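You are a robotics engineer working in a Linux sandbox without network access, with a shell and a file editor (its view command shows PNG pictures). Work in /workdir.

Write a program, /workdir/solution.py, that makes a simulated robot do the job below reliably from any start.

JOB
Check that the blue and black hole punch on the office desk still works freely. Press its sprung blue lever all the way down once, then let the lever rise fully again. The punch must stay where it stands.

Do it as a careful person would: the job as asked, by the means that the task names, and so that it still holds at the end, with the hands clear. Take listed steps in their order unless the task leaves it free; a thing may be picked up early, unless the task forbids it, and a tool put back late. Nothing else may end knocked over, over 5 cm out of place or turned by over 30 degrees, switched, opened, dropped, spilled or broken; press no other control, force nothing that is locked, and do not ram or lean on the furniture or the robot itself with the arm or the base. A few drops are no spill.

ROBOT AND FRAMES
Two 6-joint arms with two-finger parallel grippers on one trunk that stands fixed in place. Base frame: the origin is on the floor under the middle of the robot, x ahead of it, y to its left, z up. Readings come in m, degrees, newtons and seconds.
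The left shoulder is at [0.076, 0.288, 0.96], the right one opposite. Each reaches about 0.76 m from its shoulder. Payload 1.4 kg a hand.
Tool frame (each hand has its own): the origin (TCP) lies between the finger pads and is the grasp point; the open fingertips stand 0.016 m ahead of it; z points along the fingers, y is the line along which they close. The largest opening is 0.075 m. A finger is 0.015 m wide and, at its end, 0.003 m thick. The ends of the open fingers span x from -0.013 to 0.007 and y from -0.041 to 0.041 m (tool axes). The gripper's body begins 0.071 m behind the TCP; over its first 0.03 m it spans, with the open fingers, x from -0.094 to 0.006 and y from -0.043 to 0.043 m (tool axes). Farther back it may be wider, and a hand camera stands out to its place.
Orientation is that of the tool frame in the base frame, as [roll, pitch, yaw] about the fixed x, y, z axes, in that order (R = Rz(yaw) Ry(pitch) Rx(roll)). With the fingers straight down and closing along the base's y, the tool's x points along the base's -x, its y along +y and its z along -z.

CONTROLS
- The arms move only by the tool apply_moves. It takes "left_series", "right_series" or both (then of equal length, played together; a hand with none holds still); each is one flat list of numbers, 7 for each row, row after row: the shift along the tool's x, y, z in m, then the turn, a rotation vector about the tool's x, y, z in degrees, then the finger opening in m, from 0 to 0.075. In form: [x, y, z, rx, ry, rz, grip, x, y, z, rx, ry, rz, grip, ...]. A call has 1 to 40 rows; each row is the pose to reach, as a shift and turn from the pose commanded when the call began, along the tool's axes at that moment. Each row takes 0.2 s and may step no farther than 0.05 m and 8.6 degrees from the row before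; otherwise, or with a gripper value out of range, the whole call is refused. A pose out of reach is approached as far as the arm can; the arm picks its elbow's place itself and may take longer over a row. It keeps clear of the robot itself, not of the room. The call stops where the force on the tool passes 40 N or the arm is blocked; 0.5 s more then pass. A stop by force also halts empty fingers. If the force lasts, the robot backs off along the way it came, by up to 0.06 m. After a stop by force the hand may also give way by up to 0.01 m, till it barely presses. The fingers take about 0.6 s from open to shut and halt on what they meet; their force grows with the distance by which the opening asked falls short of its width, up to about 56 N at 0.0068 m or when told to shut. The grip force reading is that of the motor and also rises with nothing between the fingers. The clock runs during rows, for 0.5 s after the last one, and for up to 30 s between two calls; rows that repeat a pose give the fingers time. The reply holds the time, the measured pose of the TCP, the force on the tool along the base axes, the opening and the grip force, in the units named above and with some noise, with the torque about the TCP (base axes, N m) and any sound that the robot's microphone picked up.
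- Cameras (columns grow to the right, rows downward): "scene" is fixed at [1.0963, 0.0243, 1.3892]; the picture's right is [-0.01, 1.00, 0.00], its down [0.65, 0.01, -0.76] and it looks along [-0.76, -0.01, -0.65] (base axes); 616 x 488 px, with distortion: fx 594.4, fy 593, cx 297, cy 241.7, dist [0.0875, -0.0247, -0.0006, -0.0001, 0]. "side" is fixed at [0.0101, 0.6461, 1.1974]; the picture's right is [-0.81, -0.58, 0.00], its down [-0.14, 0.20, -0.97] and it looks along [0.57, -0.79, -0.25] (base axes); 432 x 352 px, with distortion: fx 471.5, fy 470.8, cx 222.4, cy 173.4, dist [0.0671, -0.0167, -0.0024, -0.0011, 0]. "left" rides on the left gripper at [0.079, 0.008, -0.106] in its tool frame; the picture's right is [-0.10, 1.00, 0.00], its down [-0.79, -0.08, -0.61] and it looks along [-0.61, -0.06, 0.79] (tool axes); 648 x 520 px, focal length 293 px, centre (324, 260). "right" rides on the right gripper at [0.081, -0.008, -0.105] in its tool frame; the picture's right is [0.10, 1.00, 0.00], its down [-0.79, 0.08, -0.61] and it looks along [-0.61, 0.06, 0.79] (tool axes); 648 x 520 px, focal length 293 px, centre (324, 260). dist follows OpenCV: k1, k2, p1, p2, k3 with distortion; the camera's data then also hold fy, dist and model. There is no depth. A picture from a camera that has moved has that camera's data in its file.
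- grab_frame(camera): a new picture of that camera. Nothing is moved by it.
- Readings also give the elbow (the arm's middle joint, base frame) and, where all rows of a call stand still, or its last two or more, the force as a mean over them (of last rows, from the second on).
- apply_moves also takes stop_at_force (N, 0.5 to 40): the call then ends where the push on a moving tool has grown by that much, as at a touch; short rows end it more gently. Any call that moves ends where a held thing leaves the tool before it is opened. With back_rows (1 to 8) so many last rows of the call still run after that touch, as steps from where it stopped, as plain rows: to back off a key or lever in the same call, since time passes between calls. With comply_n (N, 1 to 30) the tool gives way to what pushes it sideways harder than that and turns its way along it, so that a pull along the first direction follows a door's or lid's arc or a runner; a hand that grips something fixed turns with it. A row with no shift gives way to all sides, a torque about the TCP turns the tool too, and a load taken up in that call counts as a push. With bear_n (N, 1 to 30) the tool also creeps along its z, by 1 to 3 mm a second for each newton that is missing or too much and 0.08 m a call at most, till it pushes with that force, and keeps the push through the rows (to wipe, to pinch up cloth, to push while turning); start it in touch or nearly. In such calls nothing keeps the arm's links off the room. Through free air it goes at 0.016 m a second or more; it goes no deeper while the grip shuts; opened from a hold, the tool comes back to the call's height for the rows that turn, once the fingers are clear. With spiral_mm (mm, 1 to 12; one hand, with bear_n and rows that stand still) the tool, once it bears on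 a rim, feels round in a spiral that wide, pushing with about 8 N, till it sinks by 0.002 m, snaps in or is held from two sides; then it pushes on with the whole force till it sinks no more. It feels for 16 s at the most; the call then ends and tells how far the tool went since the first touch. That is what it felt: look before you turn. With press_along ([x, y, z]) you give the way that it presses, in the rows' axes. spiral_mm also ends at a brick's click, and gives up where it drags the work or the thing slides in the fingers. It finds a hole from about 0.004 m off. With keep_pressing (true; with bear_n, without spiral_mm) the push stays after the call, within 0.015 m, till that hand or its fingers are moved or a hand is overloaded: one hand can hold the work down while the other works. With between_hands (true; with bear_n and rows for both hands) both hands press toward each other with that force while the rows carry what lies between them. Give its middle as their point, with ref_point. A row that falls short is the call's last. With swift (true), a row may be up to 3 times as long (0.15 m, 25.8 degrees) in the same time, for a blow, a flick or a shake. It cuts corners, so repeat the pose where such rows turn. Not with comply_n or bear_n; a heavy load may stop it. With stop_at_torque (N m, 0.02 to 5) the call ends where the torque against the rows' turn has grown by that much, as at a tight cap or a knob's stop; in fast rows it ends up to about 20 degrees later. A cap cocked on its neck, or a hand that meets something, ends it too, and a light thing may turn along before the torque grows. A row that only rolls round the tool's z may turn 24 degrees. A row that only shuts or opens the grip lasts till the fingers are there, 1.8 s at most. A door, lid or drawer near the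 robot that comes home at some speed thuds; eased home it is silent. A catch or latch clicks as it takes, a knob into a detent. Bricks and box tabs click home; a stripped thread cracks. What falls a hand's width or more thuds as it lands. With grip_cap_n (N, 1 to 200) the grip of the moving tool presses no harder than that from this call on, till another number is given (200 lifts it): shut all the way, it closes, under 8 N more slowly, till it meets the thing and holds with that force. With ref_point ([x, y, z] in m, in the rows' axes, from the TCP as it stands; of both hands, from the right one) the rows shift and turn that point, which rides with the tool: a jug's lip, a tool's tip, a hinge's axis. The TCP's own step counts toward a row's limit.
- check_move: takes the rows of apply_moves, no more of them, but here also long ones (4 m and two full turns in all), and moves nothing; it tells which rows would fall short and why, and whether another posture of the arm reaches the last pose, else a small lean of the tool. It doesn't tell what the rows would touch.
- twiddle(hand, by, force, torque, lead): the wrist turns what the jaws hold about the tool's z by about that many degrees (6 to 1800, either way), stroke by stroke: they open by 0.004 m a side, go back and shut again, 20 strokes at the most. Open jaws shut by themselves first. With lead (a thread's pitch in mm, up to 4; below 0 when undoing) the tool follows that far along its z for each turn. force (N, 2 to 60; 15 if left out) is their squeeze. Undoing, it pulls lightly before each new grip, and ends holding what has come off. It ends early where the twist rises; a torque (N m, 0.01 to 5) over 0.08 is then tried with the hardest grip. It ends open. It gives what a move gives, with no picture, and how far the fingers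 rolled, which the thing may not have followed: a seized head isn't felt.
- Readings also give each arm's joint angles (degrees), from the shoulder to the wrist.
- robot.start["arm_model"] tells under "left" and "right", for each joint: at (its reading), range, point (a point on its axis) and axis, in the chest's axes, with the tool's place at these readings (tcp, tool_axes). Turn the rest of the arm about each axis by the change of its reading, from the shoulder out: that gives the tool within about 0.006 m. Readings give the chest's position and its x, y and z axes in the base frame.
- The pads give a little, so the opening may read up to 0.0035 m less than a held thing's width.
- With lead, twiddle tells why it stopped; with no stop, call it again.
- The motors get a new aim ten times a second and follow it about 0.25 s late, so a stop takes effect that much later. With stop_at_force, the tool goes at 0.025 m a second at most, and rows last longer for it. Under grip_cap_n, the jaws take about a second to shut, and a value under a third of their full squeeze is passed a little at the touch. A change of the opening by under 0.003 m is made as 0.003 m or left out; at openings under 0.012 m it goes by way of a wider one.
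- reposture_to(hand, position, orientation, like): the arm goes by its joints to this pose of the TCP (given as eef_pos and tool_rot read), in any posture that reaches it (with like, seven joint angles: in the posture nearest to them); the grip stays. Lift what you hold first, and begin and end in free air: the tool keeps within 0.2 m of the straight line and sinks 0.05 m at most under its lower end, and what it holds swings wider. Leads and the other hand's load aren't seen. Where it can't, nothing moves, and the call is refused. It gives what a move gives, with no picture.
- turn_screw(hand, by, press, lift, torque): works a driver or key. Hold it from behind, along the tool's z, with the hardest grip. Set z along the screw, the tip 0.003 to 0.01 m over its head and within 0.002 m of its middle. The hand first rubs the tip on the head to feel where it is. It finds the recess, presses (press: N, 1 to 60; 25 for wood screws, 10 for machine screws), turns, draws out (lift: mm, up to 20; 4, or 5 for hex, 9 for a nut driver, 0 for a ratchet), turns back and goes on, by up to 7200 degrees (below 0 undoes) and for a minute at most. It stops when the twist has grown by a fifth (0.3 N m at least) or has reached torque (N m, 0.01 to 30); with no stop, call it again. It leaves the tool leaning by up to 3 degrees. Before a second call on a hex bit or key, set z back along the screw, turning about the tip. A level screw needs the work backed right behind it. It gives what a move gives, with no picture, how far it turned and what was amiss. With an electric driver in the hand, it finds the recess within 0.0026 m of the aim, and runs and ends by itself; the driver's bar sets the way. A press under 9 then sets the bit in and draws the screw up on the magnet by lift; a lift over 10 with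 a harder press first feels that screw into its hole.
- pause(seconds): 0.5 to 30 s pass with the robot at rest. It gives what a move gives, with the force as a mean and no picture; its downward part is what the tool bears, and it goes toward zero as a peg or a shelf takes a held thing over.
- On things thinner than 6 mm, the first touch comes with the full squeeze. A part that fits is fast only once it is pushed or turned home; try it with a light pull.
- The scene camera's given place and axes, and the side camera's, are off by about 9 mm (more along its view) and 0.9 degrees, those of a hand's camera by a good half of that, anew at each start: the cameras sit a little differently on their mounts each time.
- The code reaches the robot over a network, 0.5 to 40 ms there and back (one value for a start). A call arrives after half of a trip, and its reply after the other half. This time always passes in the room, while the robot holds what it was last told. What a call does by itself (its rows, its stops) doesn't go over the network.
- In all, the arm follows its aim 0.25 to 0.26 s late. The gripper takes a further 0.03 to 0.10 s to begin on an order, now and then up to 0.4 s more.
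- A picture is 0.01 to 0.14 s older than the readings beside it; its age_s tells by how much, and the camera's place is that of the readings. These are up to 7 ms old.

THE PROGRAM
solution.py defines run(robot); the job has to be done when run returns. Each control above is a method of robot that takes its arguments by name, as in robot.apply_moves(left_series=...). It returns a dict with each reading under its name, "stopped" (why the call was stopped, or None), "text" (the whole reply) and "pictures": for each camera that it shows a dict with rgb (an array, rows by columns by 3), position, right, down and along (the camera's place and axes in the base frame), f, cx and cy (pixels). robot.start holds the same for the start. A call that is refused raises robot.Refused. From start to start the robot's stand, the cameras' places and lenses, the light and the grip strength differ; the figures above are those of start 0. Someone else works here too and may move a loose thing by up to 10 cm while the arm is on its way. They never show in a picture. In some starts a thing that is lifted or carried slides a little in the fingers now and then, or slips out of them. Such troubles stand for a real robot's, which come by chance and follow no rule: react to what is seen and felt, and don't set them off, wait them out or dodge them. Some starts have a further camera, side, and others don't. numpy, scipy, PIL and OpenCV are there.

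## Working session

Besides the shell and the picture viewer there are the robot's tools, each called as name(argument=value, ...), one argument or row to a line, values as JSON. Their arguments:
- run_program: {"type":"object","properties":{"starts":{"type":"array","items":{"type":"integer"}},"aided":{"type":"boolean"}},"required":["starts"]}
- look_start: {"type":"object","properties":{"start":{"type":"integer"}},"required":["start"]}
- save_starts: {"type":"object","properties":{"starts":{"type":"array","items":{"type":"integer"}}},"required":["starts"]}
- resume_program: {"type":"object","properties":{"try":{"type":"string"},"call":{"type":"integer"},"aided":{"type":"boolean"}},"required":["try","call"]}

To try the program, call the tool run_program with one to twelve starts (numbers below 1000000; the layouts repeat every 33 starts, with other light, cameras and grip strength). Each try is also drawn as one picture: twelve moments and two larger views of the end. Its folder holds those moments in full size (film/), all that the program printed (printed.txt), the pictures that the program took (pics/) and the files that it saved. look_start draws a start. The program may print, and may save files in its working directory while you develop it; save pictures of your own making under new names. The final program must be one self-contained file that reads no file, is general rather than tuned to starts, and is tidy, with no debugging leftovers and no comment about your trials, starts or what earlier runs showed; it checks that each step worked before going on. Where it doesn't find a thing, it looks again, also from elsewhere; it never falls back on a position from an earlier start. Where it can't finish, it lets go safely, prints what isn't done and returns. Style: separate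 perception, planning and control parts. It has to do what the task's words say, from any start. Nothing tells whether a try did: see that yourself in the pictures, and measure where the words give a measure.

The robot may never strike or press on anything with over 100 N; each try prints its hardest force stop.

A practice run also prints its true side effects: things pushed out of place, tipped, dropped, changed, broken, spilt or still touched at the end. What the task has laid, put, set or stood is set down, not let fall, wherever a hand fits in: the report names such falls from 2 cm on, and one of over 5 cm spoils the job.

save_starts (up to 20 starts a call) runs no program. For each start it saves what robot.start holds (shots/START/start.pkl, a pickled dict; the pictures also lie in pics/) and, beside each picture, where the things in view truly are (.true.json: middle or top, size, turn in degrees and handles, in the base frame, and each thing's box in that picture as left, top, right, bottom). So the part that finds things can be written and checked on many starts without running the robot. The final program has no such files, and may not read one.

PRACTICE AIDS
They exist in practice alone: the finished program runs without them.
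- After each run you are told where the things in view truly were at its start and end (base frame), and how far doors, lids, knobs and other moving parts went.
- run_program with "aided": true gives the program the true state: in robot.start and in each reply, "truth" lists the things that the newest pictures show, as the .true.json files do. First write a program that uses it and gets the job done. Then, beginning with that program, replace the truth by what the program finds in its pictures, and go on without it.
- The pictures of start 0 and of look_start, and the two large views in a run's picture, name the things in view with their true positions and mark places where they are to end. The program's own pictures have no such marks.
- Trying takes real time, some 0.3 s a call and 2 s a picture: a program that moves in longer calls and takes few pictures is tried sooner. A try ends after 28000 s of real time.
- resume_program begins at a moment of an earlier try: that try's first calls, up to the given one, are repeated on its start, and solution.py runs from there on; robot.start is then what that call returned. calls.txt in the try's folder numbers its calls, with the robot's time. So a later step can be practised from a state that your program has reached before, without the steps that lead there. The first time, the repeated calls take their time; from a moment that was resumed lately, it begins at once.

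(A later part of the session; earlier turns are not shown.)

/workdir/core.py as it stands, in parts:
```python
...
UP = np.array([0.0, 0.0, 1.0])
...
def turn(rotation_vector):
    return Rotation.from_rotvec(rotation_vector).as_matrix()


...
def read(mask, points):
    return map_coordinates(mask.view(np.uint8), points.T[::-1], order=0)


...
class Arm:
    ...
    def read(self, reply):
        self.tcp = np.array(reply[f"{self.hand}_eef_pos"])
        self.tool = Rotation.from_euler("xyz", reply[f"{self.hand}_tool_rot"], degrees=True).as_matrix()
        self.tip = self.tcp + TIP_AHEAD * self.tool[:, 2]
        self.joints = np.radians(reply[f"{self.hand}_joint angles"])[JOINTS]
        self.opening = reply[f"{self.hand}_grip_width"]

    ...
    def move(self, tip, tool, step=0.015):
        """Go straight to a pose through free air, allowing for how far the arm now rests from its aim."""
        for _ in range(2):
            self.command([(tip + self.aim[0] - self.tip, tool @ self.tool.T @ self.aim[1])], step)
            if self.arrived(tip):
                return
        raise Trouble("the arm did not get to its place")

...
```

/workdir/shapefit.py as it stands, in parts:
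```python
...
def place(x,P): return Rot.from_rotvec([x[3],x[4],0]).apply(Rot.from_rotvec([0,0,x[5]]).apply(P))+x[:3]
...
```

```bash
cd /workdir && python summ.py 015 | cut -c1-200; for s in 13 10 17 0; do echo $s; grep -h "^f[io][nl] " $(find runs/015_start$s -name dev.txt) | sed -E 's/.*ang (\S+) true (\S+).*tip (\[[^]]*\]).*/\2\3/' | tr -d ' ' | tr '\n' ' '; echo; done
```

```text
015_start0 l x 0.753 nfin 6 None 0 minsc 0.89 bottomF (13.2, 0.157) maxF 17.5 angerr 0.5 1.2 u 36.2 37.4 zero 1.2 end 0.9 2.4 moved [0. 0.] Done:
015_start10 r x 0.682 nfin 4 None 0 minsc 0.78 bottomF (13.6, 0.138) maxF 18.0 angerr -0.1 1.3 u 33.7 37.8 zero 1.0 end -0.1 7.3 moved [0. 0.] While withdrawing: the arm did not get to its place. | Do
015_start13 r x 0.682 nfin 3 None 0 minsc 0.79 bottomF (15.2, 0.181) maxF 18.8 angerr -1.0 2.4 u 33.5 37.9 zero 2.4 end 1.6 9.9 moved [0. 0.] Done:
015_start17 l x 0.718 nfin 5 None 0 minsc 0.92 bottomF (14.3, 0.171) maxF 19.5 angerr 0.2 0.7 u 34.7 35.8 zero 0.7 end 0.6 1.2 moved [0. 0.] Done:
13
-0.0[107.6,-53.0,161.0] -0.0[26.1,-1.5,62.4] -0.0[33.4,6.9,21.8] -0.0[33.5,6.4,22.7] -0.0[35.3,5.2,7.4] 2.1[33.5,6.5,5.1] 4.3[34.2,8.7,4.9] 7.3[33.5,8.9,5.4] 9.8[35.7,7.6,5.2] 11.1[35.9,7.4,5.1] 13.3[36.0,7.5,4.9] 16.0[35.8,7.8,4.9] 16.0[35.8,7.5,4.7] 16.0[35.9,7.4,4.8] -0.0[37.9,2.9,32.8] -0.0[38.9,3.4,68.7] 
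10
-0.0[103.0,-68.3,164.1] -0.0[39.3,-10.6,42.1] -0.0[23.3,2.6,10.8] -0.0[36.7,-1.5,10.6] -0.0[36.7,-1.8,11.2] -0.0[33.7,-0.5,5.5] 1.9[35.1,-2.2,5.7] 3.7[36.4,-2.9,6.1] 5.7[37.5,-3.4,6.5] 9.2[37.8,-2.8,5.6] 13.7[37.6,-2.6,4.9] 16.0[36.9,-2.8,5.6] 16.0[37.1,-2.9,5.6] 16.0[37.2,-2.9,5.7] -0.0[36.7,-0.8,47.8] 
17
-0.0[39.8,-86.8,173.7] -0.0[29.7,5.0,56.0] -0.0[29.7,4.3,12.3] -0.0[32.9,0.7,18.6] -0.0[37.0,1.2,17.5] -0.0[36.7,1.3,17.9] 0.6[35.8,2.3,5.8] 3.1[35.1,2.1,5.4] 4.8[35.1,1.3,5.0] 7.4[35.2,0.9,4.4] 11.4[35.2,0.8,4.3] 14.0[34.7,0.6,3.8] 16.0[34.9,0.5,3.5] 16.0[35.6,0.4,3.5] 16.0[35.3,0.1,3.4] -0.0[37.2,-1.4,34.4] 
0
-0.0[53.8,-99.3,176.2] -0.0[28.0,3.8,53.3] -0.0[52.6,-1.4,9.2] -0.0[47.4,3.8,30.3] -0.0[42.6,1.0,17.9] -0.0[38.8,1.9,15.3] -0.0[38.7,2.0,15.6] -0.0[37.4,1.8,6.1] 2.6[37.0,1.5,5.9] 5.0[36.7,1.2,5.7] 9.1[36.4,0.9,5.2] 12.9[36.7,0.4,4.3] 16.0[36.2,0.5,4.1] 16.0[36.5,0.3,4.1] 16.0[36.2,0.2,4.1] -0.0[36.4,-2.2,35.0] 
```

```bash
cd /workdir && cat core.py
```

```text
"""Press the lever of the hole punch all the way down once and let it rise again.

Perception fits a solid model of the punch to its outline in a picture. Planning picks the arm
and the tool's slant. Control winds up the soft joints so that the closed fingertips push
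straight down, while the hand's camera watches the lever's angle.
"""
from dataclasses import dataclass

import cv2
import numpy as np
from scipy.ndimage import map_coordinates
from scipy.optimize import least_squares
from scipy.spatial.transform import Rotation

UP = np.array([0.0, 0.0, 1.0])
TIP_AHEAD = 0.016  # m from the TCP to the fingertips


def turn(rotation_vector):
    return Rotation.from_rotvec(rotation_vector).as_matrix()


class Trouble(Exception):
    """A step did not work; the text says why."""


# ---------------------------------------------------------------------------------------------
# Perception
#
# The punch's own frame has its origin under the middle of the base, u toward the raised end of
# the lever, v along the hinge and w up.
# ---------------------------------------------------------------------------------------------

HINGE = np.array([-0.0307, 0.0, 0.034])
LEVER_BACK, LEVER_FRONT, LEVER_HALF_WIDTH = -0.0309, 0.048, 0.0531
LEVER_TRAVEL = np.radians(16.0)
DESK_HEIGHT, DESK_HEIGHT_SPREAD = 0.75, 0.04  # of office desks in general

# The end of one finger in tool axes, with y from its inner face; the first corner is its very tip.
FINGER_END = np.array([[0.007, 0.0, 0.016], [0.007, 0.0018, 0.016], [-0.001, 0.0, 0.015], [-0.013, 0.0, 0.006],
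                       [0.007, 0.0062, -0.012], [0.007, 0.0, -0.012], [-0.022, 0.0, -0.012]])
FINGER_ROOT = np.array([[x, y, -0.055] for x in (0.007, -0.05) for y in (0.0, 0.03)])
GRIPPER_BODY = np.array([[x, y, z] for x in (0.0, -0.09) for y in (-0.052, 0.052) for z in (-0.05, -0.1)])


def lever_top(u):
    """Height of the raised lever's arched top."""
    t = (u - LEVER_BACK) / (LEVER_FRONT - LEVER_BACK)
    return 0.0421 + 0.0326 * t + t * (1 - t) * (0.0363 - 0.0198 * t)


def swing(points, angle):
    """Points of the lever after it has been pressed down by the angle."""
    return (points - HINGE) @ turn([0, angle, 0]).T + HINGE


def punch_solids():
    """Corners of the convex solids: the black base, the blue hinge block and the lever's slices."""
    signs, arc = (1, -1), np.radians([0, 30, 60, 90])
    base = [[su * (0.0433 + 0.0086 * np.cos(a)), sv * (0.0482 + 0.0086 * np.sin(a)), w]
            for su in signs for sv in signs for a in arc for w in (0.003, 0.017)]
    block = [[-0.0218 + su * u, sv * v, w] for su in signs for sv in signs for u, v, w in (
        (0.0195, 0.0514, 0.0204), (0.0217, 0.0492, 0.0204), (0.0195, 0.0514, 0.0368), (0.0217, 0.0492, 0.0368),
        (0.0195, 0.0492, 0.039))]
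    ribs = []
    for t in np.linspace(0, 1, 7):
        u = LEVER_BACK + t * (LEVER_FRONT - LEVER_BACK)
        ribs.append([[u + du - 0.0041 * t * s * s, s * LEVER_HALF_WIDTH, lever_top(u) + dw - 0.0011 * s * s]
                     for s in (-1, -0.5, 0, 0.5, 1) for du, dw in ((0, 0), (0.0011, -0.0054))])
    solids = [base, block] + [a + b for a, b in zip(ribs, ribs[1:])]
    ends = np.cumsum([0] + [len(solid) for solid in solids])
    return np.vstack(solids), [np.arange(a, b) for a, b in zip(ends, ends[1:])]


CORNERS, SOLIDS = punch_solids()


@dataclass
class Punch:
    """Where a picture shows the punch: x, y, z, tilt about x and y, yaw and the lever's angle."""
    state: np.ndarray
    score: float = 0.0

    @property
    def origin(self):
        return self.state[:3]

    @property
    def axes(self):
        return turn([self.state[3], self.state[4], 0]) @ turn(self.state[5] * UP)

    @property
    def angle(self):
        return self.state[6]

    def corners(self):
        local = CORNERS.copy()
        local[SOLIDS[2][0]:] = swing(local[SOLIDS[2][0]:], self.angle)
        return local @ self.axes.T + self.origin

    def lever_point(self, u):
        return self.axes @ swing(np.array([u, 0.0, lever_top(u)]), self.angle) + self.origin

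    def on_lever(self, point):
        """A point's place along the lever, across it and over its top."""
        u, v, w = swing(self.axes.T @ (point - self.origin), -self.angle)
        return np.array([u, v, w - lever_top(u)])


def fill_hulls(shape, point_sets, scale=1.0):
    mask = np.zeros(shape, np.uint8)
    for points in point_sets:
        fine = np.clip((points + 0.5) * scale - 0.5, -4000, 4000) * 16
        cv2.fillConvexPoly(mask, cv2.convexHull(fine.round().astype(np.int32)), 1, shift=4)
    return mask


class View:
    """A picture, its camera and the images that the fit reads."""

    def __init__(self, picture, tilt_spread=np.radians(1.0)):
        self.position = np.array(picture["position"], float)
        self.axes = np.array([picture[name] for name in ("right", "down", "along")], float)
        self.focal = np.array([picture["f"], picture.get("fy", picture["f"])])
        self.centre = np.array([picture["cx"], picture["cy"]])
        self.dist = np.array(picture.get("dist", np.zeros(5)), float)
        self.tilt_spread = tilt_spread
        self.rgb = cv2.GaussianBlur(np.asarray(picture["rgb"], np.float32), (0, 0), 0.7)
        self.shape = self.rgb.shape[:2]
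        red, _, blue = cv2.split(self.rgb)
        self.blueness = (blue - red) * np.sqrt(200 / (blue + red + 20))  # evened out between light and shade
        self.darkness = -12 * np.sqrt(self.rgb.mean(axis=2))
        self.visible = np.ones(self.shape, bool)

    def project(self, points):
        local = (np.atleast_2d(points) - self.position) @ self.axes.T
        x, y = np.clip(local[:, :2] / np.maximum(local[:, 2:], 0.01), -6, 6).T
        k1, k2, p1, p2, k3 = self.dist
        r = np.minimum(x * x + y * y, 1.5)
        gain = 1 + r * (k1 + r * (k2 + r * k3))
        bent = np.c_[x * gain + 2 * p1 * x * y + p2 * (r + 2 * x * x), y * gain + 2 * p2 * x * y + p1 * (r + 2 * y * y)]
        return bent * self.focal + self.centre

    def ray(self, pixel):
        direction = np.append((pixel - self.centre) / self.focal, 1.0) @ self.axes
        return direction / np.linalg.norm(direction)

    def blue(self, purity=0.4):
        """Mask of blue pixels; a higher purity leaves out greenish blues."""
        red, green, blue = cv2.split(cv2.GaussianBlur(self.rgb, (0, 0), 1.0))
        return (blue - red > 0.14 * (blue + red + 20)) & (blue - green > purity * (blue - red)) & self.visible


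class HandCamera:
    """Gives the views of one hand's camera, with its mount corrected by where the fingertips show."""

    def __init__(self):
        self.sightings = []  # a fingertip in the camera's axes as read, and the direction it is seen in
        self.shift = np.zeros(3)

    def view(self, picture, tcp, tool, opening):
        view = View(picture, tilt_spread=np.radians(4.0))

        def finger(corners, side):
            return ((corners + [0, opening / 2, 0]) * [1, side, 1]) @ tool.T + tcp

        ends = [finger(FINGER_END, side) for side in (1, -1)]
        for wedge in ends if opening > 0.02 else [np.vstack(ends)]:
            seen = find_wedge(view, view.project(wedge))
            if seen is not None:
                self.sightings.append((view.axes @ (wedge[0] - view.position), (seen - view.centre) / view.focal))
        if self.sightings:
            self.shift = least_squares(self.misfit, np.zeros(3), loss="cauchy", x_scale=0.005).x
        view.position += self.shift @ view.axes
        parts = [finger(np.vstack([FINGER_END, FINGER_ROOT]), side) for side in (1, -1)]
        own = fill_hulls(view.shape, [view.project(part) for part in parts + [GRIPPER_BODY @ tool.T + tcp]])
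        view.visible = cv2.dilate(own, np.ones((9, 9) if self.sightings else (31, 31))) == 0
        return view

    def misfit(self, shift):
        tips, directions = (np.array(column) for column in zip(*self.sightings))
        tips = tips - shift
        return np.append((tips[:, :2] / tips[:, 2:] - directions).ravel() / 0.007, shift / 0.015)


def find_wedge(view, corners, reach=36):
    """Where the first corner of a dark wedge of this shape lies, near its expected place; or None."""
    def slopes(image):
        return np.dstack([cv2.Sobel(image, cv2.CV_32F, *order) / 8 for order in ((1, 0), (0, 1))])

    left, top = np.round(corners[0] - [40, 8]).astype(int)
    shape = fill_hulls((240, 320), [corners - [left, top]], 4).astype(np.float32)
    shape = cv2.GaussianBlur(cv2.resize(shape, (80, 60), interpolation=cv2.INTER_AREA), (0, 0), 0.6)
    pattern = -slopes(shape)[:36]
    window = view.rgb[max(top - reach, 0):top + 36 + reach, max(left - reach, 0):left + 80 + reach, 2]
    if window.shape != (36 + 2 * reach, 80 + 2 * reach):
        return None
    field = slopes(np.log(window + 10))
    field /= np.linalg.norm(field, axis=2, keepdims=True) + 0.04
    match = cv2.matchTemplate(field, pattern, cv2.TM_CCORR) / np.linalg.norm(pattern, axis=2).sum()
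    _, best, _, place = cv2.minMaxLoc(match)
    return corners[0] + np.array(place) - reach if best > 0.45 else None


def outline(view, punch):
    """Samples on the model's outline: two corners, the share between them, the normal, and whether blue."""
    pixels = view.project(punch.corners())
    samples = []
    for number, solid in enumerate(SOLIDS):
        ring = solid[cv2.convexHull(pixels[solid].astype(np.float32), returnPoints=False)[:, 0]]
        for a, b in zip(ring, np.roll(ring, -1)):
            side = pixels[b] - pixels[a]
            length = np.hypot(*side)
            if 1.5 < length < 2000:
                normal = np.array([side[1], -side[0]]) / length
                count = int(np.ceil(length / 4))
                samples += [[a, b, (k + 0.5) / count, *normal, number > 0] for k in range(count)]
    samples = np.array(samples, float).reshape(-1, 6)
    points, normals = along_edges(pixels, samples), samples[:, 3:5]
    blue = fill_hulls(np.multiply(view.shape, 2), [pixels[solid] for solid in SOLIDS[1:]], 2)
    covered = read(blue, 2 * (points + 1.5 * normals) + 0.5) > 0
    covered |= (samples[:, 5] == 0) & (read(blue, 2 * (points - 3 * normals) + 0.5) > 0)
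    in_sight = (read(view.visible, points + 3 * normals) > 0) & (read(view.visible, points - 3 * normals) > 0)
    return samples[in_sight & ~covered]


def along_edges(pixels, samples):
    share = samples[:, 2:3]
    return pixels[samples[:, 0].astype(int)] * (1 - share) + pixels[samples[:, 1].astype(int)] * share


def read(mask, points):
    return map_coordinates(mask.view(np.uint8), points.T[::-1], order=0)


def edge_offsets(view, points, samples, reach):
    """How far along each normal the picture's edge lies (px); NaN where there is none."""
    steps = np.arange(-reach - 2, reach + 2.1, 0.5)
    where = np.moveaxis(points[:, None] + steps[:, None] * samples[:, None, 3:5], 2, 0)[::-1]
    blue, dark = (map_coordinates(image, where, order=1, mode="nearest") for image in (view.blueness, view.darkness))
    profile = np.where(samples[:, 5:] > 0, blue, dark)
    drop, steps = np.maximum(profile[:, :-2] - profile[:, 2:], 0), steps[1:-1]
    padded = np.pad(blue, ((0, 0), (3, 3)), mode="edge")
    drop[(padded[:, 8:] > 0.5 * padded[:, :-8]) & (samples[:, 5:] > 0)] = 0  # still blue beyond it
    best = np.argmax(drop * np.exp(-(steps / (1.3 * reach)) ** 2), axis=1)
    weights = drop ** 2 * (np.abs(np.arange(len(steps)) - best[:, None]) <= 2) + 1e-9
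    found = (drop[np.arange(len(best)), best] > 3) & (best > 0) & (best < len(steps) - 1)
    return np.where(found, weights @ steps / weights.sum(axis=1), np.nan)


def refine(view, punch, free_lever=False, wide=True):
    """Move the model onto the picture's edges and score the match from 0 to 1."""
    state = punch.state.copy()
    size = np.ptp(view.project(punch.corners()), axis=0).mean()
    prior = np.array([*state[:2], DESK_HEIGHT, 0, 0, *state[5:]])
    spread = np.array([1, 1, DESK_HEIGHT_SPREAD, view.tilt_spread, view.tilt_spread, 1, 0.3 if free_lever else 1e-5])
    for reach in np.geomspace(np.clip(size * (0.09 if wide else 0.04), 4, 28), 3, 7):
        samples = outline(view, Punch(state))
        points = along_edges(view.project(Punch(state).corners()), samples)
        offsets = edge_offsets(view, points, samples, reach)
        found = ~np.isnan(offsets)
        if found.sum() < 20:
            return Punch(state)
        samples, points, offsets = samples[found], points[found], offsets[found]

        def misfit(trial):
            moved = along_edges(view.project(Punch(trial).corners()), samples) - points
            return (moved * samples[:, 3:5]).sum(axis=1) - offsets

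        slopes = np.array([(misfit(state + 1e-5 * unit) + offsets) / 1e-5 for unit in np.eye(7)]).T
        for _ in range(3):
            error = misfit(state)
            weights = 0.15 / (1 + (error / (reach / 3)) ** 2)
            normal = slopes.T @ (slopes * weights[:, None]) + np.diag(spread ** -2.0)
            state = state - np.linalg.solve(normal, slopes.T @ (weights * error) + (state - prior) / spread ** 2)
    return Punch(state, match_score(view, Punch(state)))


def match_score(view, punch):
    """Share of the outline that lies on edges, less where the colours are wrong or little is in sight."""
    pixels = view.project(punch.corners())
    samples = outline(view, punch)
    blue = samples[:, 5] > 0
    top = (fill_hulls(view.shape, [pixels[solid] for solid in SOLIDS[1:]]) > 0) & view.visible
    base = (fill_hulls(view.shape, [pixels[SOLIDS[0]]]) > 0) & view.visible & ~top
    if blue.sum() < 25 or top.sum() < 400 or not base.any():
        return 0.0
    tolerance = np.clip(np.sqrt(top.sum()) / 80, 0.9, 2.0)
    hit = np.abs(edge_offsets(view, along_edges(pixels, samples), samples, 4)) < tolerance
    on_edges = 0.7 * hit[blue].mean() + 0.3 * hit[~blue].sum() / max((~blue).sum(), 8)
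    base_brightness = np.median(view.rgb[base, 2]) / (np.median(view.rgb[top, 2]) + 1)
    colours = view.blue()[top].mean() * np.clip((0.8 - base_brightness) / 0.25, 0, 1)
    in_sight = (top | base).sum() / cv2.contourArea(cv2.convexHull(pixels.astype(np.float32)))
    return on_edges * colours * min(in_sight / 0.5, 1.0)


def blue_patches(view):
    """The larger blue patches, at half size; each is cut out at several purities."""
    patches = []
    for purity in (0.66, 0.58, 0.45):
        mask = cv2.morphologyEx(view.blue(purity).astype(np.uint8), cv2.MORPH_OPEN, np.ones((3, 3)))
        count, labels, stats, _ = cv2.connectedComponentsWithStats(mask[::2, ::2])
        for label in sorted(range(1, count), key=lambda k: -stats[k, cv2.CC_STAT_AREA])[:4]:
            patch = labels == label
            if patch.sum() > 100 and all((patch & p).sum() < 0.9 * (patch | p).sum() for p in patches):
                patches.append(patch)
    return patches


def cover_patch(view, patch, yaw):
    """The punch with this yaw, placed to cover the patch; its score is the overlap."""
    def area_and_ray(mask):
< truncated lines 314-446 >
...tool
    return None


def over_lever(punch, height):
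    return punch.lever_point(PRESS_AT) + height * punch.axes[:, 2]


def search_places():
    """Places ahead of the robot to survey when the fixed cameras are of no help, as punches facing it."""
    places = ((0.68, 0.0), (0.72, 0.12), (0.72, -0.12), (0.58, 0.12), (0.58, -0.12))
    return [Punch(np.array([x, y, DESK_HEIGHT, 0, 0, np.pi + np.copysign(0.8, y), 0])) for x, y in places]


# ---------------------------------------------------------------------------------------------
# Control
# ---------------------------------------------------------------------------------------------

OPEN, SHUT = 0.075, 0.0
ATTEMPTS = 4
FORCE_STEP = 2.0  # N
STEADY_LAG, BRIEF_LAG = 0.215, 0.29  # m between aim and tool that the arm bears at rest, and in passing
NEARLY_DOWN, DOWN = LEVER_TRAVEL - np.radians(2.5), LEVER_TRAVEL - np.radians(0.8)
RAISED = np.radians(2.0)


class Stopped(Trouble):
    """The robot ended a move by itself and dropped the arm's aim."""


class Arm:
    """One arm: its readings, the pose it was last told, and its camera."""

    def __init__(self, robot, hand):
        self.robot, self.hand = robot, hand
        self.kinematics = Kinematics(robot.start, hand)
        self.camera = HandCamera()
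        self.read(robot.start)
        self.aim = self.home = (self.tip, self.tool)
        self.grip = OPEN
        self.away = False
        if hand in robot.start["pictures"]:
            self.camera.view(robot.start["pictures"][hand], self.tcp, self.tool, self.opening)

    def read(self, reply):
        self.tcp = np.array(reply[f"{self.hand}_eef_pos"])
        self.tool = Rotation.from_euler("xyz", reply[f"{self.hand}_tool_rot"], degrees=True).as_matrix()
        self.tip = self.tcp + TIP_AHEAD * self.tool[:, 2]
        self.joints = np.radians(reply[f"{self.hand}_joint angles"])[JOINTS]
        self.opening = reply[f"{self.hand}_grip_width"]

    def look(self):
        picture = self.robot.grab_frame(camera=self.hand)["pictures"][self.hand]
        return self.camera.view(picture, self.tcp, self.tool, self.opening)

    def see(self, perceive, *hints):
        """Look for the punch, a second time if need be; None if it does not show."""
        return perceive(self.look(), *hints) or perceive(self.look(), *hints)

    def command(self, aims, step, hold=2):
        """Lead the arm's aim through these poses of the fingertips, by at most one step a row."""
        poses, (tip, tool) = [], self.aim
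        for next_tip, next_tool in aims:
            swivel = Rotation.from_matrix(tool.T @ next_tool).as_rotvec()
            count = int(max(np.linalg.norm(next_tip - tip) / step, np.linalg.norm(swivel) / np.radians(6))) + 1
            poses += [(tip + (next_tip - tip) * k / count, tool @ turn(swivel * k / count)) for k in range(1, count + 1)]
            tip, tool = next_tip, next_tool
        poses += poses[-1:] * hold
        for first in range(0, len(poses), 40):
            self.send(poses[first:first + 40])

    def send(self, poses):
        start_tip, start_tool = self.aim
        rows = []
        for tip, tool in poses:
            shift = tip - start_tip - TIP_AHEAD * (tool[:, 2] - start_tool[:, 2])
            swivel = Rotation.from_matrix(start_tool.T @ tool).as_rotvec(degrees=True)
            rows += [*(start_tool.T @ shift).tolist(), *swivel.tolist(), self.grip]
        self.finish(self.robot.apply_moves(**{f"{self.hand}_series": rows}), poses[-1])

    def finish(self, reply, aim):
        """Take note of how a move to this aim has ended."""
        if reply["stopped"]:
            self.read(self.robot.pause(seconds=1.0))
            self.aim = (self.tip, self.tool)
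            raise Stopped(reply["stopped"])
        self.read(reply)
        self.aim = aim

    def move(self, tip, tool, step=0.015):
        """Go straight to a pose through free air, allowing for how far the arm now rests from its aim."""
        for _ in range(2):
            self.command([(tip + self.aim[0] - self.tip, tool @ self.tool.T @ self.aim[1])], step)
            if self.arrived(tip):
                return
        raise Trouble("the arm did not get to its place")

    def travel(self, tip, tool):
        """Go a long way, by the joints; straight if the robot finds no such way."""
        self.away = True
        joints = self.kinematics.inverse(tip, tool, self.kinematics.rest)[0]
        try:
            self.finish(self.robot.reposture_to(
                hand=self.hand, position=(tip - TIP_AHEAD * tool[:, 2]).tolist(),
                orientation=Rotation.from_matrix(tool).as_euler("xyz", degrees=True).tolist(),
                like=np.insert(np.degrees(joints), 2, 0.0).tolist()), (tip, tool))
            if self.arrived(tip):
                return
        except self.robot.Refused as refusal:
            print(f"Going straight instead: {refusal}.")
        self.move(tip, tool, step=0.025)

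    def arrived(self, tip):
        """Whether the fingertips are near this place; if not, the aim is reckoned anew from the readings."""
        near = np.linalg.norm(self.tip - tip) < 0.04
        if not near:
            self.aim = (self.tip, self.tool)
        return near

    def slack(self):
        """How far each joint rests from its aim while the hand is free."""
        aimed, reached = (self.kinematics.inverse(*pose, self.joints)[0] for pose in (self.aim, (self.tip, self.tool)))
        return aimed - reached

    def lag(self, aim):
        return np.linalg.norm(aim[0] - TIP_AHEAD * aim[1][:, 2] - self.tcp)

    def rise(self, height):
        """Lift the fingertips straight up to this height over the floor, if they are below it."""
        if self.tip[2] < height:
            self.move(np.append(self.tip[:2], height), self.tool)

    def go_home(self):
        if self.away:
            self.rise(DESK_HEIGHT + 0.19)
            self.travel(*self.home)
            self.away, self.grip = False, OPEN
            self.command([self.aim], step=0.01)


def rough_places(robot, arms):
    """Where to look: where the fixed cameras show the punch, twice as it may be moved; then elsewhere."""
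    names = [name for name in ("scene", "side") if name in robot.start["pictures"]]
    for _ in range(2):
        for arm in arms.values():
            arm.go_home()
        seen = [find_punch(View(robot.grab_frame(camera=name)["pictures"][name]), least_score=0.6) for name in names]
        if any(seen):
            yield max(filter(None, seen), key=lambda punch: punch.score)
    yield from search_places()


def locate(robot, arms):
    """Bring a hand's camera over the punch; gives that arm and what it sees."""
    for place in rough_places(robot, arms):
        plan = plan_survey({hand: arm.kinematics for hand, arm in arms.items()}, place)
        if plan is None:
            continue
        hand, tip, tool = plan
        for other in arms.keys() - {hand}:
            arms[other].go_home()
        arms[hand].travel(tip, tool)
        punch = arms[hand].see(find_punch)
        if punch is not None:
            return arms[hand], punch
    raise Trouble("the punch is nowhere to be seen")


def look_again(arm, punch):
    """The punch as the hand sees it now, and whether it is still where it was."""
    now = arm.see(find_punch, punch)
    if now is None:
        raise Trouble("the punch is no longer under the hand")
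    return now, np.linalg.norm(now.origin - punch.origin) < 0.03


def hover(arm, punch):
    """Hold the shut fingertips well above the lever's end; gives the punch and the stance."""
    arm.grip = SHUT
    for _ in range(ATTEMPTS):
        stance = plan_stance(arm.kinematics, punch)
        if stance is None:
            raise Trouble(f"the punch is out of the {arm.hand} hand's reach")
        arm.move(over_lever(punch, HOVER_HEIGHT), stance.tool)
        punch, steady = look_again(arm, punch)
        if steady:
            return punch, stance
    raise Trouble("the punch does not stay in one place")


def line_up(arm, punch, stance):
    """Bring the fingertips close over the lever's end; gives the punch as seen from there.

    Each correction comes down from above, so that the joints' friction acts as it will in the press.
    """
    arm.move(over_lever(punch, READY_HEIGHT), stance.tool, step=0.006)
    for _ in range(8):
        punch, steady = look_again(arm, punch)
        if not steady:
            raise Trouble("the punch has been moved")
        along, across, over = punch.on_lever(arm.tip)
        if -0.005 < along - PRESS_AT < 0.003 and abs(across) < 0.012 and TOUCH_HEIGHT + 0.003 < over < 0.03:
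            return punch
        tip, tool = arm.aim[0] + 0.7 * (over_lever(punch, READY_HEIGHT) - arm.tip), arm.aim[1]
        arm.command([(tip + 0.04 * UP, tool), (tip, tool)], step=0.006)
    raise Trouble("the fingertips would not settle over the lever")


class Stroke:
    """One press of the lever with the lined-up fingertips, and its release."""

    def __init__(self, arm, punch, stance):
        self.arm, self.stance = arm, stance
        self.before = self.punch = arm.see(follow_punch, punch, 0.0)
        if self.before is None or np.linalg.norm(self.before.origin - punch.origin) > 0.02:
            raise Trouble("the punch has left its place under the fingertips")
        self.slack = arm.slack()
        self.trail = [arm.aim]  # the aims so far, to take the push back the way it came
        self.angles = [self.before.angle]
        self.shoved = False

    def aim_for(self, force, height):
        """The aim with which the fingertips, at this height, push straight down and keep to the lever's end."""
        chain = self.arm.kinematics
        spot = over_lever(self.punch, TOUCH_HEIGHT)
        if force > FORCE_STEP:
            creep = np.clip(self.punch.on_lever(self.arm.tip)[0] - PRESS_AT, -0.006, 0.006)
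            spot -= creep * self.punch.axes[:, 0]
        tip = np.append(spot[:2], height)
        joints = chain.inverse(tip, self.stance.tool, self.arm.joints)[0]
        return chain.forward(chain.wound_up(joints, force) + self.slack)[:2]

    def lean(self, force, height, step=0.008):
        self.trail.append(self.aim_for(force, height))
        self.arm.command(self.trail[-1:], step)

    def watch(self, height_before):
        """Measure the lever's angle and make sure that the fingertips are still well on it."""
        sunk = (height_before - self.arm.tip[2]) / (PRESS_AT - HINGE[0])
        punch = self.arm.see(follow_punch, self.punch, np.clip(self.punch.angle + 0.7 * sunk, 0, LEVER_TRAVEL))
        if punch is None:
            raise Trouble("the punch was lost from sight while pressing")
        along, across, _ = punch.on_lever(self.arm.tip)
        if not PRESS_AT - 0.03 < along < LEVER_FRONT + 0.001 or abs(across) > 0.04:
            raise Trouble("the fingertips slid on the lever")
        self.punch = punch
        self.angles.append(punch.angle)

    def at_stop(self):
        """Whether the lever is down and has gone no farther in the last two steps."""
        return len(self.angles) > 3 and min(self.angles[-3:]) > DOWN and np.ptp(self.angles[-3:]) < np.radians(0.6)

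    def press(self):
        """Push harder step by step until the lever goes no farther."""
        self.lean(0.0, over_lever(self.punch, TOUCH_HEIGHT)[2], step=0.004)
        force = 0.0
        while not (self.at_stop() or self.shoved):
            height, force = self.arm.tip[2], force + FORCE_STEP
            most = force * STEADY_LAG / self.arm.lag(self.aim_for(force, height))
            if force < most:
                self.lean(force, height)
            else:
                self.shove(most, height)
            self.watch(height)

    def shove(self, steady_force, height):
        """For a stiff spring: push for a moment with more force than the arm can keep up."""
        aims = [self.aim_for(steady_force * gain, height) for gain in np.linspace(1, BRIEF_LAG / STEADY_LAG, 4)]
        self.shoved = True
        self.arm.command(aims + aims[-1:] * 4 + aims[::-1], step=0.012)

    def press_and_release(self):
        try:
            self.press()
        except Stopped:
            self.trail = []
            raise
        finally:
            if self.trail:
                self.arm.command(self.trail[::-1], step=0.012)

    def went_down(self):
        return max(self.angles) > DOWN

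    def is_spent(self):
        """Whether the lever came so near its stop that another stroke would be a second press."""
        return self.shoved or max(self.angles) > NEARLY_DOWN

    def inspect(self):
        """Lift off the lever, look at it, from higher up if in doubt, and list what is amiss."""
        amiss = [] if self.went_down() else ["the lever was not seen to reach its stop"]
        for height in HOVER_HEIGHT * np.array([1.0, 1.5, 2.0]):
            self.arm.rise(over_lever(self.before, height)[2])
            after = self.arm.see(follow_punch, self.before, 0.0)
            if after is not None and after.angle < RAISED:
                break
        else:
            return amiss + ["the lever was not seen to rise fully"]
        if np.linalg.norm((after.origin - self.before.origin)[:2]) > 0.015:
            amiss.append("the punch has shifted")
        return amiss


def work_lever(robot, arms):
    """One attempt at the job; lists what is amiss, or raises Trouble if it may be tried again."""
    arm, punch = locate(robot, arms)
    punch, stance = hover(arm, punch)
    stroke = Stroke(arm, line_up(arm, punch, stance), stance)
    try:
        stroke.press_and_release()
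    except (Trouble, robot.Refused) as trouble:
        if not stroke.is_spent():
            raise
        print(f"While pressing: {trouble}.")
    try:
        return stroke.inspect()
    except (Trouble, robot.Refused) as trouble:
        return [f"the lever could not be checked afterwards ({trouble})"]


def withdraw(robot, arms):
    """Take both hands clear of the desk; tells whether that worked."""
    for _ in range(ATTEMPTS):
        try:
            for arm in arms.values():
                arm.go_home()
            return True
        except (Trouble, robot.Refused) as trouble:
            print(f"While withdrawing: {trouble}.")
    return False


def run(robot):
    arms = {hand: Arm(robot, hand) for hand in ("left", "right")}
    amiss = None
    for _ in range(ATTEMPTS):
        try:
            amiss = work_lever(robot, arms)
        except (Trouble, robot.Refused) as trouble:
            print(f"Attempt broken off: {trouble}.")
        clear = withdraw(robot, arms)
        if amiss is not None or not clear:
            break
    if amiss is None:
        amiss = ["the lever was not pressed all the way down"]
    if not clear:
        amiss.append("the hand is not back in its place")
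    if amiss:
        print(f"Not done: {'; '.join(amiss)}.")
    else:
        print("Done: the lever went down to its stop and rose fully again; the punch stayed in place.")
```

```bash
cd /workdir && ls runs | tail -20; find runs/015_start10 -maxdepth 2 | head -30
```

```text
011_start14
011_start17
011_start19
011_start3
012_start13
012_start3
013_start0
013_start10
013_start13
013_start14
013_start3
014_start0
014_start13
014_start19
014_start3
014_start36
015_start0
015_start10
015_start13
015_start17
runs/015_start10
runs/015_start10/film
runs/015_start10/film/01_0s.png
runs/015_start10/film/09_43s.png
runs/015_start10/film/11_50s.png
runs/015_start10/film/03_6s.png
runs/015_start10/film/02_6s.png
runs/015_start10/film/05_20s.png
runs/015_start10/film/04_14s.png
runs/015_start10/film/07_34s.png
runs/015_start10/film/00_0s.png
runs/015_start10/film/08_43s.png
runs/015_start10/film/10_49s.png
runs/015_start10/film/06_27s.png
runs/015_start10/dev.txt
runs/015_start10/calls.txt
runs/015_start10/moves.txt
runs/015_start10/solution.py
runs/015_start10/printed.txt
runs/015_start10/pics
runs/015_start10/pics/001_scene.png
runs/015_start10/pics/021_right.json
runs/015_start10/pics/028_right.json
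runs/015_start10/pics/016_right.json
runs/015_start10/pics/002_side.png
runs/015_start10/pics/004_right.png
runs/015_start10/pics/012_right.png
runs/015_start10/pics/004_right.json
runs/015_start10/pics/000_scene.png
runs/015_start10/pics/002_side.json
```

```bash
cd /workdir && sed -n 305,455p core.py
```

```text
            if patch.sum() > 100 and all((patch & p).sum() < 0.9 * (patch | p).sum() for p in patches):
                patches.append(patch)
    return patches


def cover_patch(view, patch, yaw):
    """The punch with this yaw, placed to cover the patch; its score is the overlap."""
    def area_and_ray(mask):
        moments = cv2.moments(mask.astype(np.uint8))
        return moments["m00"], view.ray(2 * np.array([moments["m10"], moments["m01"]]) / max(moments["m00"], 1))

    area, ray = area_and_ray(patch)
    aim, distance = ray, view.focal[0] * 0.045 / np.sqrt(area)
    for _ in range(5):
        punch = Punch(np.r_[view.position + distance * aim - 0.05 * UP, 0, 0, yaw, 0])
        pixels = view.project(punch.corners())
        drawn = fill_hulls(patch.shape, [pixels[solid] for solid in SOLIDS[1:]], 0.5) > 0
        drawn &= view.visible[::2, ::2]
        if not drawn.any():
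            return punch
        drawn_area, drawn_ray = area_and_ray(drawn)
        aim = aim + ray - drawn_ray
        distance *= np.clip(np.sqrt(drawn_area / area), 0.7, 1.4)
    return Punch(punch.state, (drawn & patch).sum() / (drawn | patch).sum())


def at_desk_height(punch):
    return abs(punch.origin[2] - DESK_HEIGHT) < 3 * DESK_HEIGHT_SPREAD


def find_punch(view, hint=None, least_score=0.7):
    """Search the whole picture, and at the hint, for the punch with its lever up; None if it is not there."""
    fits = [refine(view, hint)] if hint else []
    for patch in blue_patches(view):
        guesses = [cover_patch(view, patch, yaw) for yaw in np.radians(np.arange(0, 360, 20))]
        guesses = sorted((g for g in guesses if g.score > 0.6 and at_desk_height(g)), key=lambda g: -g.score)
        fits += [refine(view, guess) for guess in guesses[:4]]
    if not fits:
        return None
    best = max(fits, key=lambda fit: fit.score * at_desk_height(fit))
    best = max(best, refine(view, best), key=lambda fit: fit.score)
    return best if best.score >= least_score and at_desk_height(best) else None


def follow_punch(view, last, expected_angle, least_score=0.6):
    """Fit the punch and its lever's angle again, starting from the last fit; None if it is lost."""
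    fits = []
    angles = np.append(expected_angle + np.radians([-4, -2, 0, 2, 4]), last.angle)
    for angle in np.unique(np.clip(angles, 0, LEVER_TRAVEL)):
        rough = refine(view, Punch(np.append(last.state[:6], angle)))
        fits.append(refine(view, rough, free_lever=True, wide=False))
    best = max(fits, key=lambda fit: fit.score)
    return best if best.score >= least_score else None


# ---------------------------------------------------------------------------------------------
# Planning
# ---------------------------------------------------------------------------------------------

JOINTS = [0, 1, 3, 4, 5, 6]  # of the seven readings; the third is fixed
ELBOW = 2
STIFFNESS = np.array([80.0, 80.0, 80.0, 10.0, 10.0, 10.0])  # N m/rad
PRESS_AT = 0.038  # near the lever's free end, but over the base so that the punch cannot tip
SURVEY_HEIGHT, SURVEY_BACK, SURVEY_ASIDE = 0.17, 0.08, 0.04
HOVER_HEIGHT, READY_HEIGHT, TOUCH_HEIGHT = 0.05, 0.016, 0.005


class Kinematics:
    """One arm's chain, up to the fingertips, in the base frame."""

    def __init__(self, start, hand):
        model = start["arm_model"][hand]
        chest, chest_axes = np.array(start["chest position"]), np.array(start["chest axes"])
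        self.rest = np.radians(model["at"])[JOINTS]
        self.limits = np.radians(model["range"])[JOINTS].T
        self.points = np.array(model["point"])[JOINTS] @ chest_axes + chest
        self.axes = np.array(model["axis"])[JOINTS] @ chest_axes
        self.tool = Rotation.from_matrix((np.array(model["tool_axes"]) @ chest_axes).T).as_matrix()
        self.tip = np.array(model["tcp"]) @ chest_axes + chest + TIP_AHEAD * self.tool[:, 2]

    def forward(self, joints):
        """The fingertips' place, the tool's axes and the tips' shift for each joint's turn."""
        rotation, shift = np.eye(3), np.zeros(3)
        axes, points = [], []
        for step, point, axis in zip(turn((joints - self.rest)[:, None] * self.axes), self.points, self.axes):
            axes.append(rotation @ axis)
            points.append(rotation @ point + shift)
            shift = shift + rotation @ (point - step @ point)
            rotation = rotation @ step
        tip = rotation @ self.tip + shift
        return tip, rotation @ self.tool, np.cross(axes, tip - np.array(points)).T

    def inverse(self, tip, tool, near):
        """Joint angles for a pose, and by how much they miss it (m)."""
        def miss(joints):
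            place, axes, _ = self.forward(joints)
            return np.append(place - tip, 0.2 * Rotation.from_matrix(axes @ tool.T).as_rotvec())

        fit = least_squares(miss, np.clip(near, self.limits[0] + 0.01, self.limits[1] - 0.01), bounds=self.limits)
        return fit.x, np.linalg.norm(fit.fun)

    def wound_up(self, joints, force):
        """The joint aims with which the soft arm, resting at these angles, pushes straight down."""
        return joints - force * self.forward(joints)[2][2] / STIFFNESS


@dataclass
class Stance:
    """How a hand is held over the lever."""
    tool: np.ndarray
    heading: np.ndarray
    merit: float


def plan_stance(kinematics, punch):
    """The steepest slant that reaches the lever, the camera on the hinge's side; None if out of reach."""
    spot = punch.lever_point(PRESS_AT)
    heading = (spot - kinematics.points[0]) * [1, 1, 0]
    heading /= np.linalg.norm(heading)
    left = np.cross(UP, heading)
    across = left @ punch.axes[:, 0]
    camera_side = left if across < 0 else -left
    for slant in range(60, 15, -2):
        fingers = np.cos(np.radians(slant)) * heading - np.sin(np.radians(slant)) * UP
        tool = np.column_stack([camera_side, np.cross(fingers, camera_side), fingers])
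        joints, miss = kinematics.inverse(spot, tool, kinematics.rest)
        if miss < 0.001 and joints[ELBOW] > np.radians(min(48, slant + 14)):
            return Stance(tool, heading, slant + 12 * abs(across))
    return None


def plan_survey(kinematics, punch):
    """The hand, its fingertips' place and its axes for a look at a rough place; None if far out of reach."""
    for nearer in np.arange(0, 0.2, 0.04):
        place = Punch(punch.state - nearer * np.eye(7)[0])
        stances = {hand: plan_stance(chain, place) for hand, chain in kinematics.items()}
        able = [hand for hand in stances if stances[hand] is not None]
        if able:
            hand = max(able, key=lambda hand: stances[hand].merit)
            tool, heading = stances[hand].tool, stances[hand].heading
            return hand, over_lever(place, SURVEY_HEIGHT) - SURVEY_BACK * heading + SURVEY_ASIDE * tool[:, 0], tool
    return None


def over_lever(punch, height):
    return punch.lever_point(PRESS_AT) + height * punch.axes[:, 2]


def search_places():
    """Places ahead of the robot to survey when the fixed cameras are of no help, as punches facing it."""
    places = ((0.68, 0.0), (0.72, 0.12), (0.72, -0.12), (0.58, 0.12), (0.58, -0.12))
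```

```bash
cd /workdir && cat runs/015_start10/printed.txt; tail -12 runs/015_start10/calls.txt; tail -14 runs/015_start10/moves.txt | cut -c1-420; cat tail.py
```

```text
While withdrawing: the arm did not get to its place.
Done: the lever went down to its stop and rose fully again; the punch stayed in place.
27 34.4 s apply_moves
28 34.4 s grab_frame
29 36.3 s apply_moves
30 36.3 s grab_frame
31 42.5 s apply_moves
32 44.0 s apply_moves
33 44.1 s grab_frame
34 45.6 s apply_moves
35 46.4 s apply_moves
36 47.1 s apply_moves
37 48.6 s reposture_to
38 50.3 s apply_moves
right t 22.5 aim [626.8, -37.0, 762.9] tip [658.5, -16.5, 815.0] rot 10.2 [20.6, 67.2, 46.1, 30.2, 86.6, 85.2] []
right t 25.0 aim [614.9, -43.4, 744.0] tip [655.9, -18.0, 812.2] rot 12.5 [20.6, 67.2, 46.1, 31.0, 86.7, 85.1] []
right t 27.2 aim [601.8, -50.2, 725.7] tip [653.7, -19.7, 806.8] rot 15.0 [20.5, 67.5, 46.3, 31.2, 86.8, 84.9] []
right t 29.8 aim [586.4, -57.6, 706.1] tip [651.3, -21.7, 799.9] rot 18.0 [20.4, 67.1, 48.5, 29.5, 86.7, 84.9] []
right t 32.0 aim [569.5, -66.4, 686.2] tip [650.3, -22.4, 796.1] rot 21.6 [20.3, 66.6, 50.9, 27.3, 86.3, 84.9] ['heard: thud']
right t 34.4 aim [553.4, -74.9, 670.3] tip [649.7, -22.9, 794.7] rot 25.4 [20.3, 65.8, 53.1, 25.2, 86.2, 84.9] []
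right t 36.3 aim [538.6, -82.1, 657.0] tip [648.7, -23.7, 792.7] rot 28.4 [20.2, 65.7, 53.7, 24.9, 86.2, 84.9] []
right t 42.5 aim [660.9, -12.6, 826.4] tip [662.2, -14.3, 829.6] rot 0.3 [20.6, 69.7, 37.3, 37.3, 86.4, 85.4] []
right t 44.0 aim [660.9, -12.6, 863.1] tip [660.8, -12.3, 864.8] rot 0.2 [20.8, 70.0, 28.5, 45.8, 86.5, 85.5] []
right t 45.6 aim [660.9, -12.6, 938.3] tip [659.6, -12.6, 888.4] rot 0.3 [20.9, 72.7, 17.9, 53.8, 86.6, 85.6] []
right t 46.4 aim [660.8, -12.3, 940.0] tip [658.2, -14.4, 893.0] rot 0.1 [20.8, 72.9, 16.2, 55.3, 86.4, 85.4] []
right t 47.1 aim [658.2, -14.4, 940.0] tip [659.6, -15.5, 913.4] rot 1.6 [20.6, 71.3, 15.7, 55.9, 86.4, 85.4] []
right t 48.6 aim [251.6, -102.2, 1006.6] tip [251.4, -102.6, 1001.3] rot 1.3 [39.7, 9.6, 85.9, 85.9, 89.5, 40.3] []
right t 50.3 aim [251.6, -102.2, 1006.6] tip [251.5, -102.7, 1003.1] rot 1.0 [39.6, 9.4, 85.7, 86.1, 89.5, 39.9] []


# ---- development hooks ----
import pickle as _pk
_LOG=open('dev.txt','w'); _S={}
def _log(*a): print(*a,file=_LOG,flush=True)
def _r(x,k=1000): return np.round(np.array(x)*k,1).tolist()
_look=Arm.look
def _look2(self):
    r=self.robot.grab_frame(camera=self.hand); d={t['name']:t for t in r.get('truth',[])}
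    _S['arm']=self; _S['truth']=(d.get('hole punch lever',{}).get('now'),d.get('hole punch',{}).get('centre'))
    return self.camera.view(r['pictures'][self.hand], self.tcp, self.tool, self.opening)
Arm.look=_look2
_read=Arm.read
def _read2(self,reply):
    _read(self,reply); self.F=list(reply.get(self.hand+'_mean force',[0,0,0])); self.reply=reply
Arm.read=_read2
def _wrap(fn):
    def g(view,*a,**k):
        p=fn(view,*a,**k); arm=_S.get('arm')
        if p is None: _log(fn.__name__,None)
        elif view.tilt_spread<.03: _log('fixed',round(p.score,2),_r(p.origin),_r(p.state[5],57.3))
        else: _log(fn.__name__[:3],arm.hand[0],round(p.score,2),'ang',_r(p.angle,57.3),'true',*_S['truth'],'tip',_r(p.on_lever(arm.tip)),'F',np.round(arm.F or [0,0,0],1).tolist(),'lag',round(arm.lag(arm.aim),3),'dip',round(float(np.degrees(np.arcsin(-arm.tool[2,2])))),'o',_r(p.origin))
        return p
    return g
find_punch=_wrap(find_punch); follow_punch=_wrap(follow_punch)
_fin=Arm.finish
def _fin2(self,reply,aim):
    try: _fin(self,reply,aim)
    finally:
        rot=np.degrees(Rotation.from_matrix(aim[1].T@self.tool).magnitude())
        extra=[l for l in reply['text'].split('\n') if not l.startswith(('left','right','chest','time'))]
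        print(self.hand,'t',reply['time'],'aim',_r(aim[0]),'tip',_r(self.tip),'rot',round(rot,1),_r(self.joints,57.3),extra,file=_MV,flush=True)
_MV=open('moves.txt','w')
Arm.finish=_fin2
```

```bash
cd /workdir && python - <<'E'
s=open('core.py').read()
old='''        """Lift the fingertips straight up to this height over the floor, if they are below it."""
        if self.tip[2] < height:
            self.move(np.append(self.tip[:2], height), self.tool)
'''
new='''        """Lift the fingertips to this height, if they are below it, drawing back so as to stay within reach."""
        if self.tip[2] < height:
            back = -self.kinematics.heading(self.tip)
            self.move(self.tip + (height - self.tip[2]) * (UP + 0.5 * back), self.tool)
'''
assert old in s; s=s.replace(old,new)
old='''    def wound_up(self, joints, force):'''
new='''    def heading(self, place):
        """The level direction from the shoulder to a place."""
        way = (place - self.points[0]) * [1, 1, 0]
        return way / np.linalg.norm(way)

    def wound_up(self, joints, force):'''
assert old in s; s=s.replace(old,new)
old='''    heading = (spot - kinematics.points[0]) * [1, 1, 0]
    heading /= np.linalg.norm(heading)
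'''
new='''    heading = kinematics.heading(spot)
'''
assert old in s; s=s.replace(old,new)
old='''            poses += [(tip + (next_tip - tip) * k / count, tool @ turn(swivel * k / count)) for k in range(1, count + 1)]
'''
new='''            shares = np.arange(1, count + 1) / count
            poses += [(tip + share * (next_tip - tip), tool @ turn(share * swivel)) for share in shares]
'''
assert old in s; s=s.replace(old,new)
open('core.py','w').write(s)
E
awk 'length>120{print FILENAME": "FNR": "length}' core.py; python -m pyflakes core.py 2>&1 | head; python -c "import core"; cp core.py solution.py; wc -l solution.py; grep -n "open(\|truth\|import" solution.py
```

```text
python3.13: No module named pyflakes
801 solution.py
7:from dataclasses import dataclass
9:import cv2
10:import numpy as np
11:from scipy.ndimage import map_coordinates
12:from scipy.optimize import least_squares
13:from scipy.spatial.transform import Rotation
```

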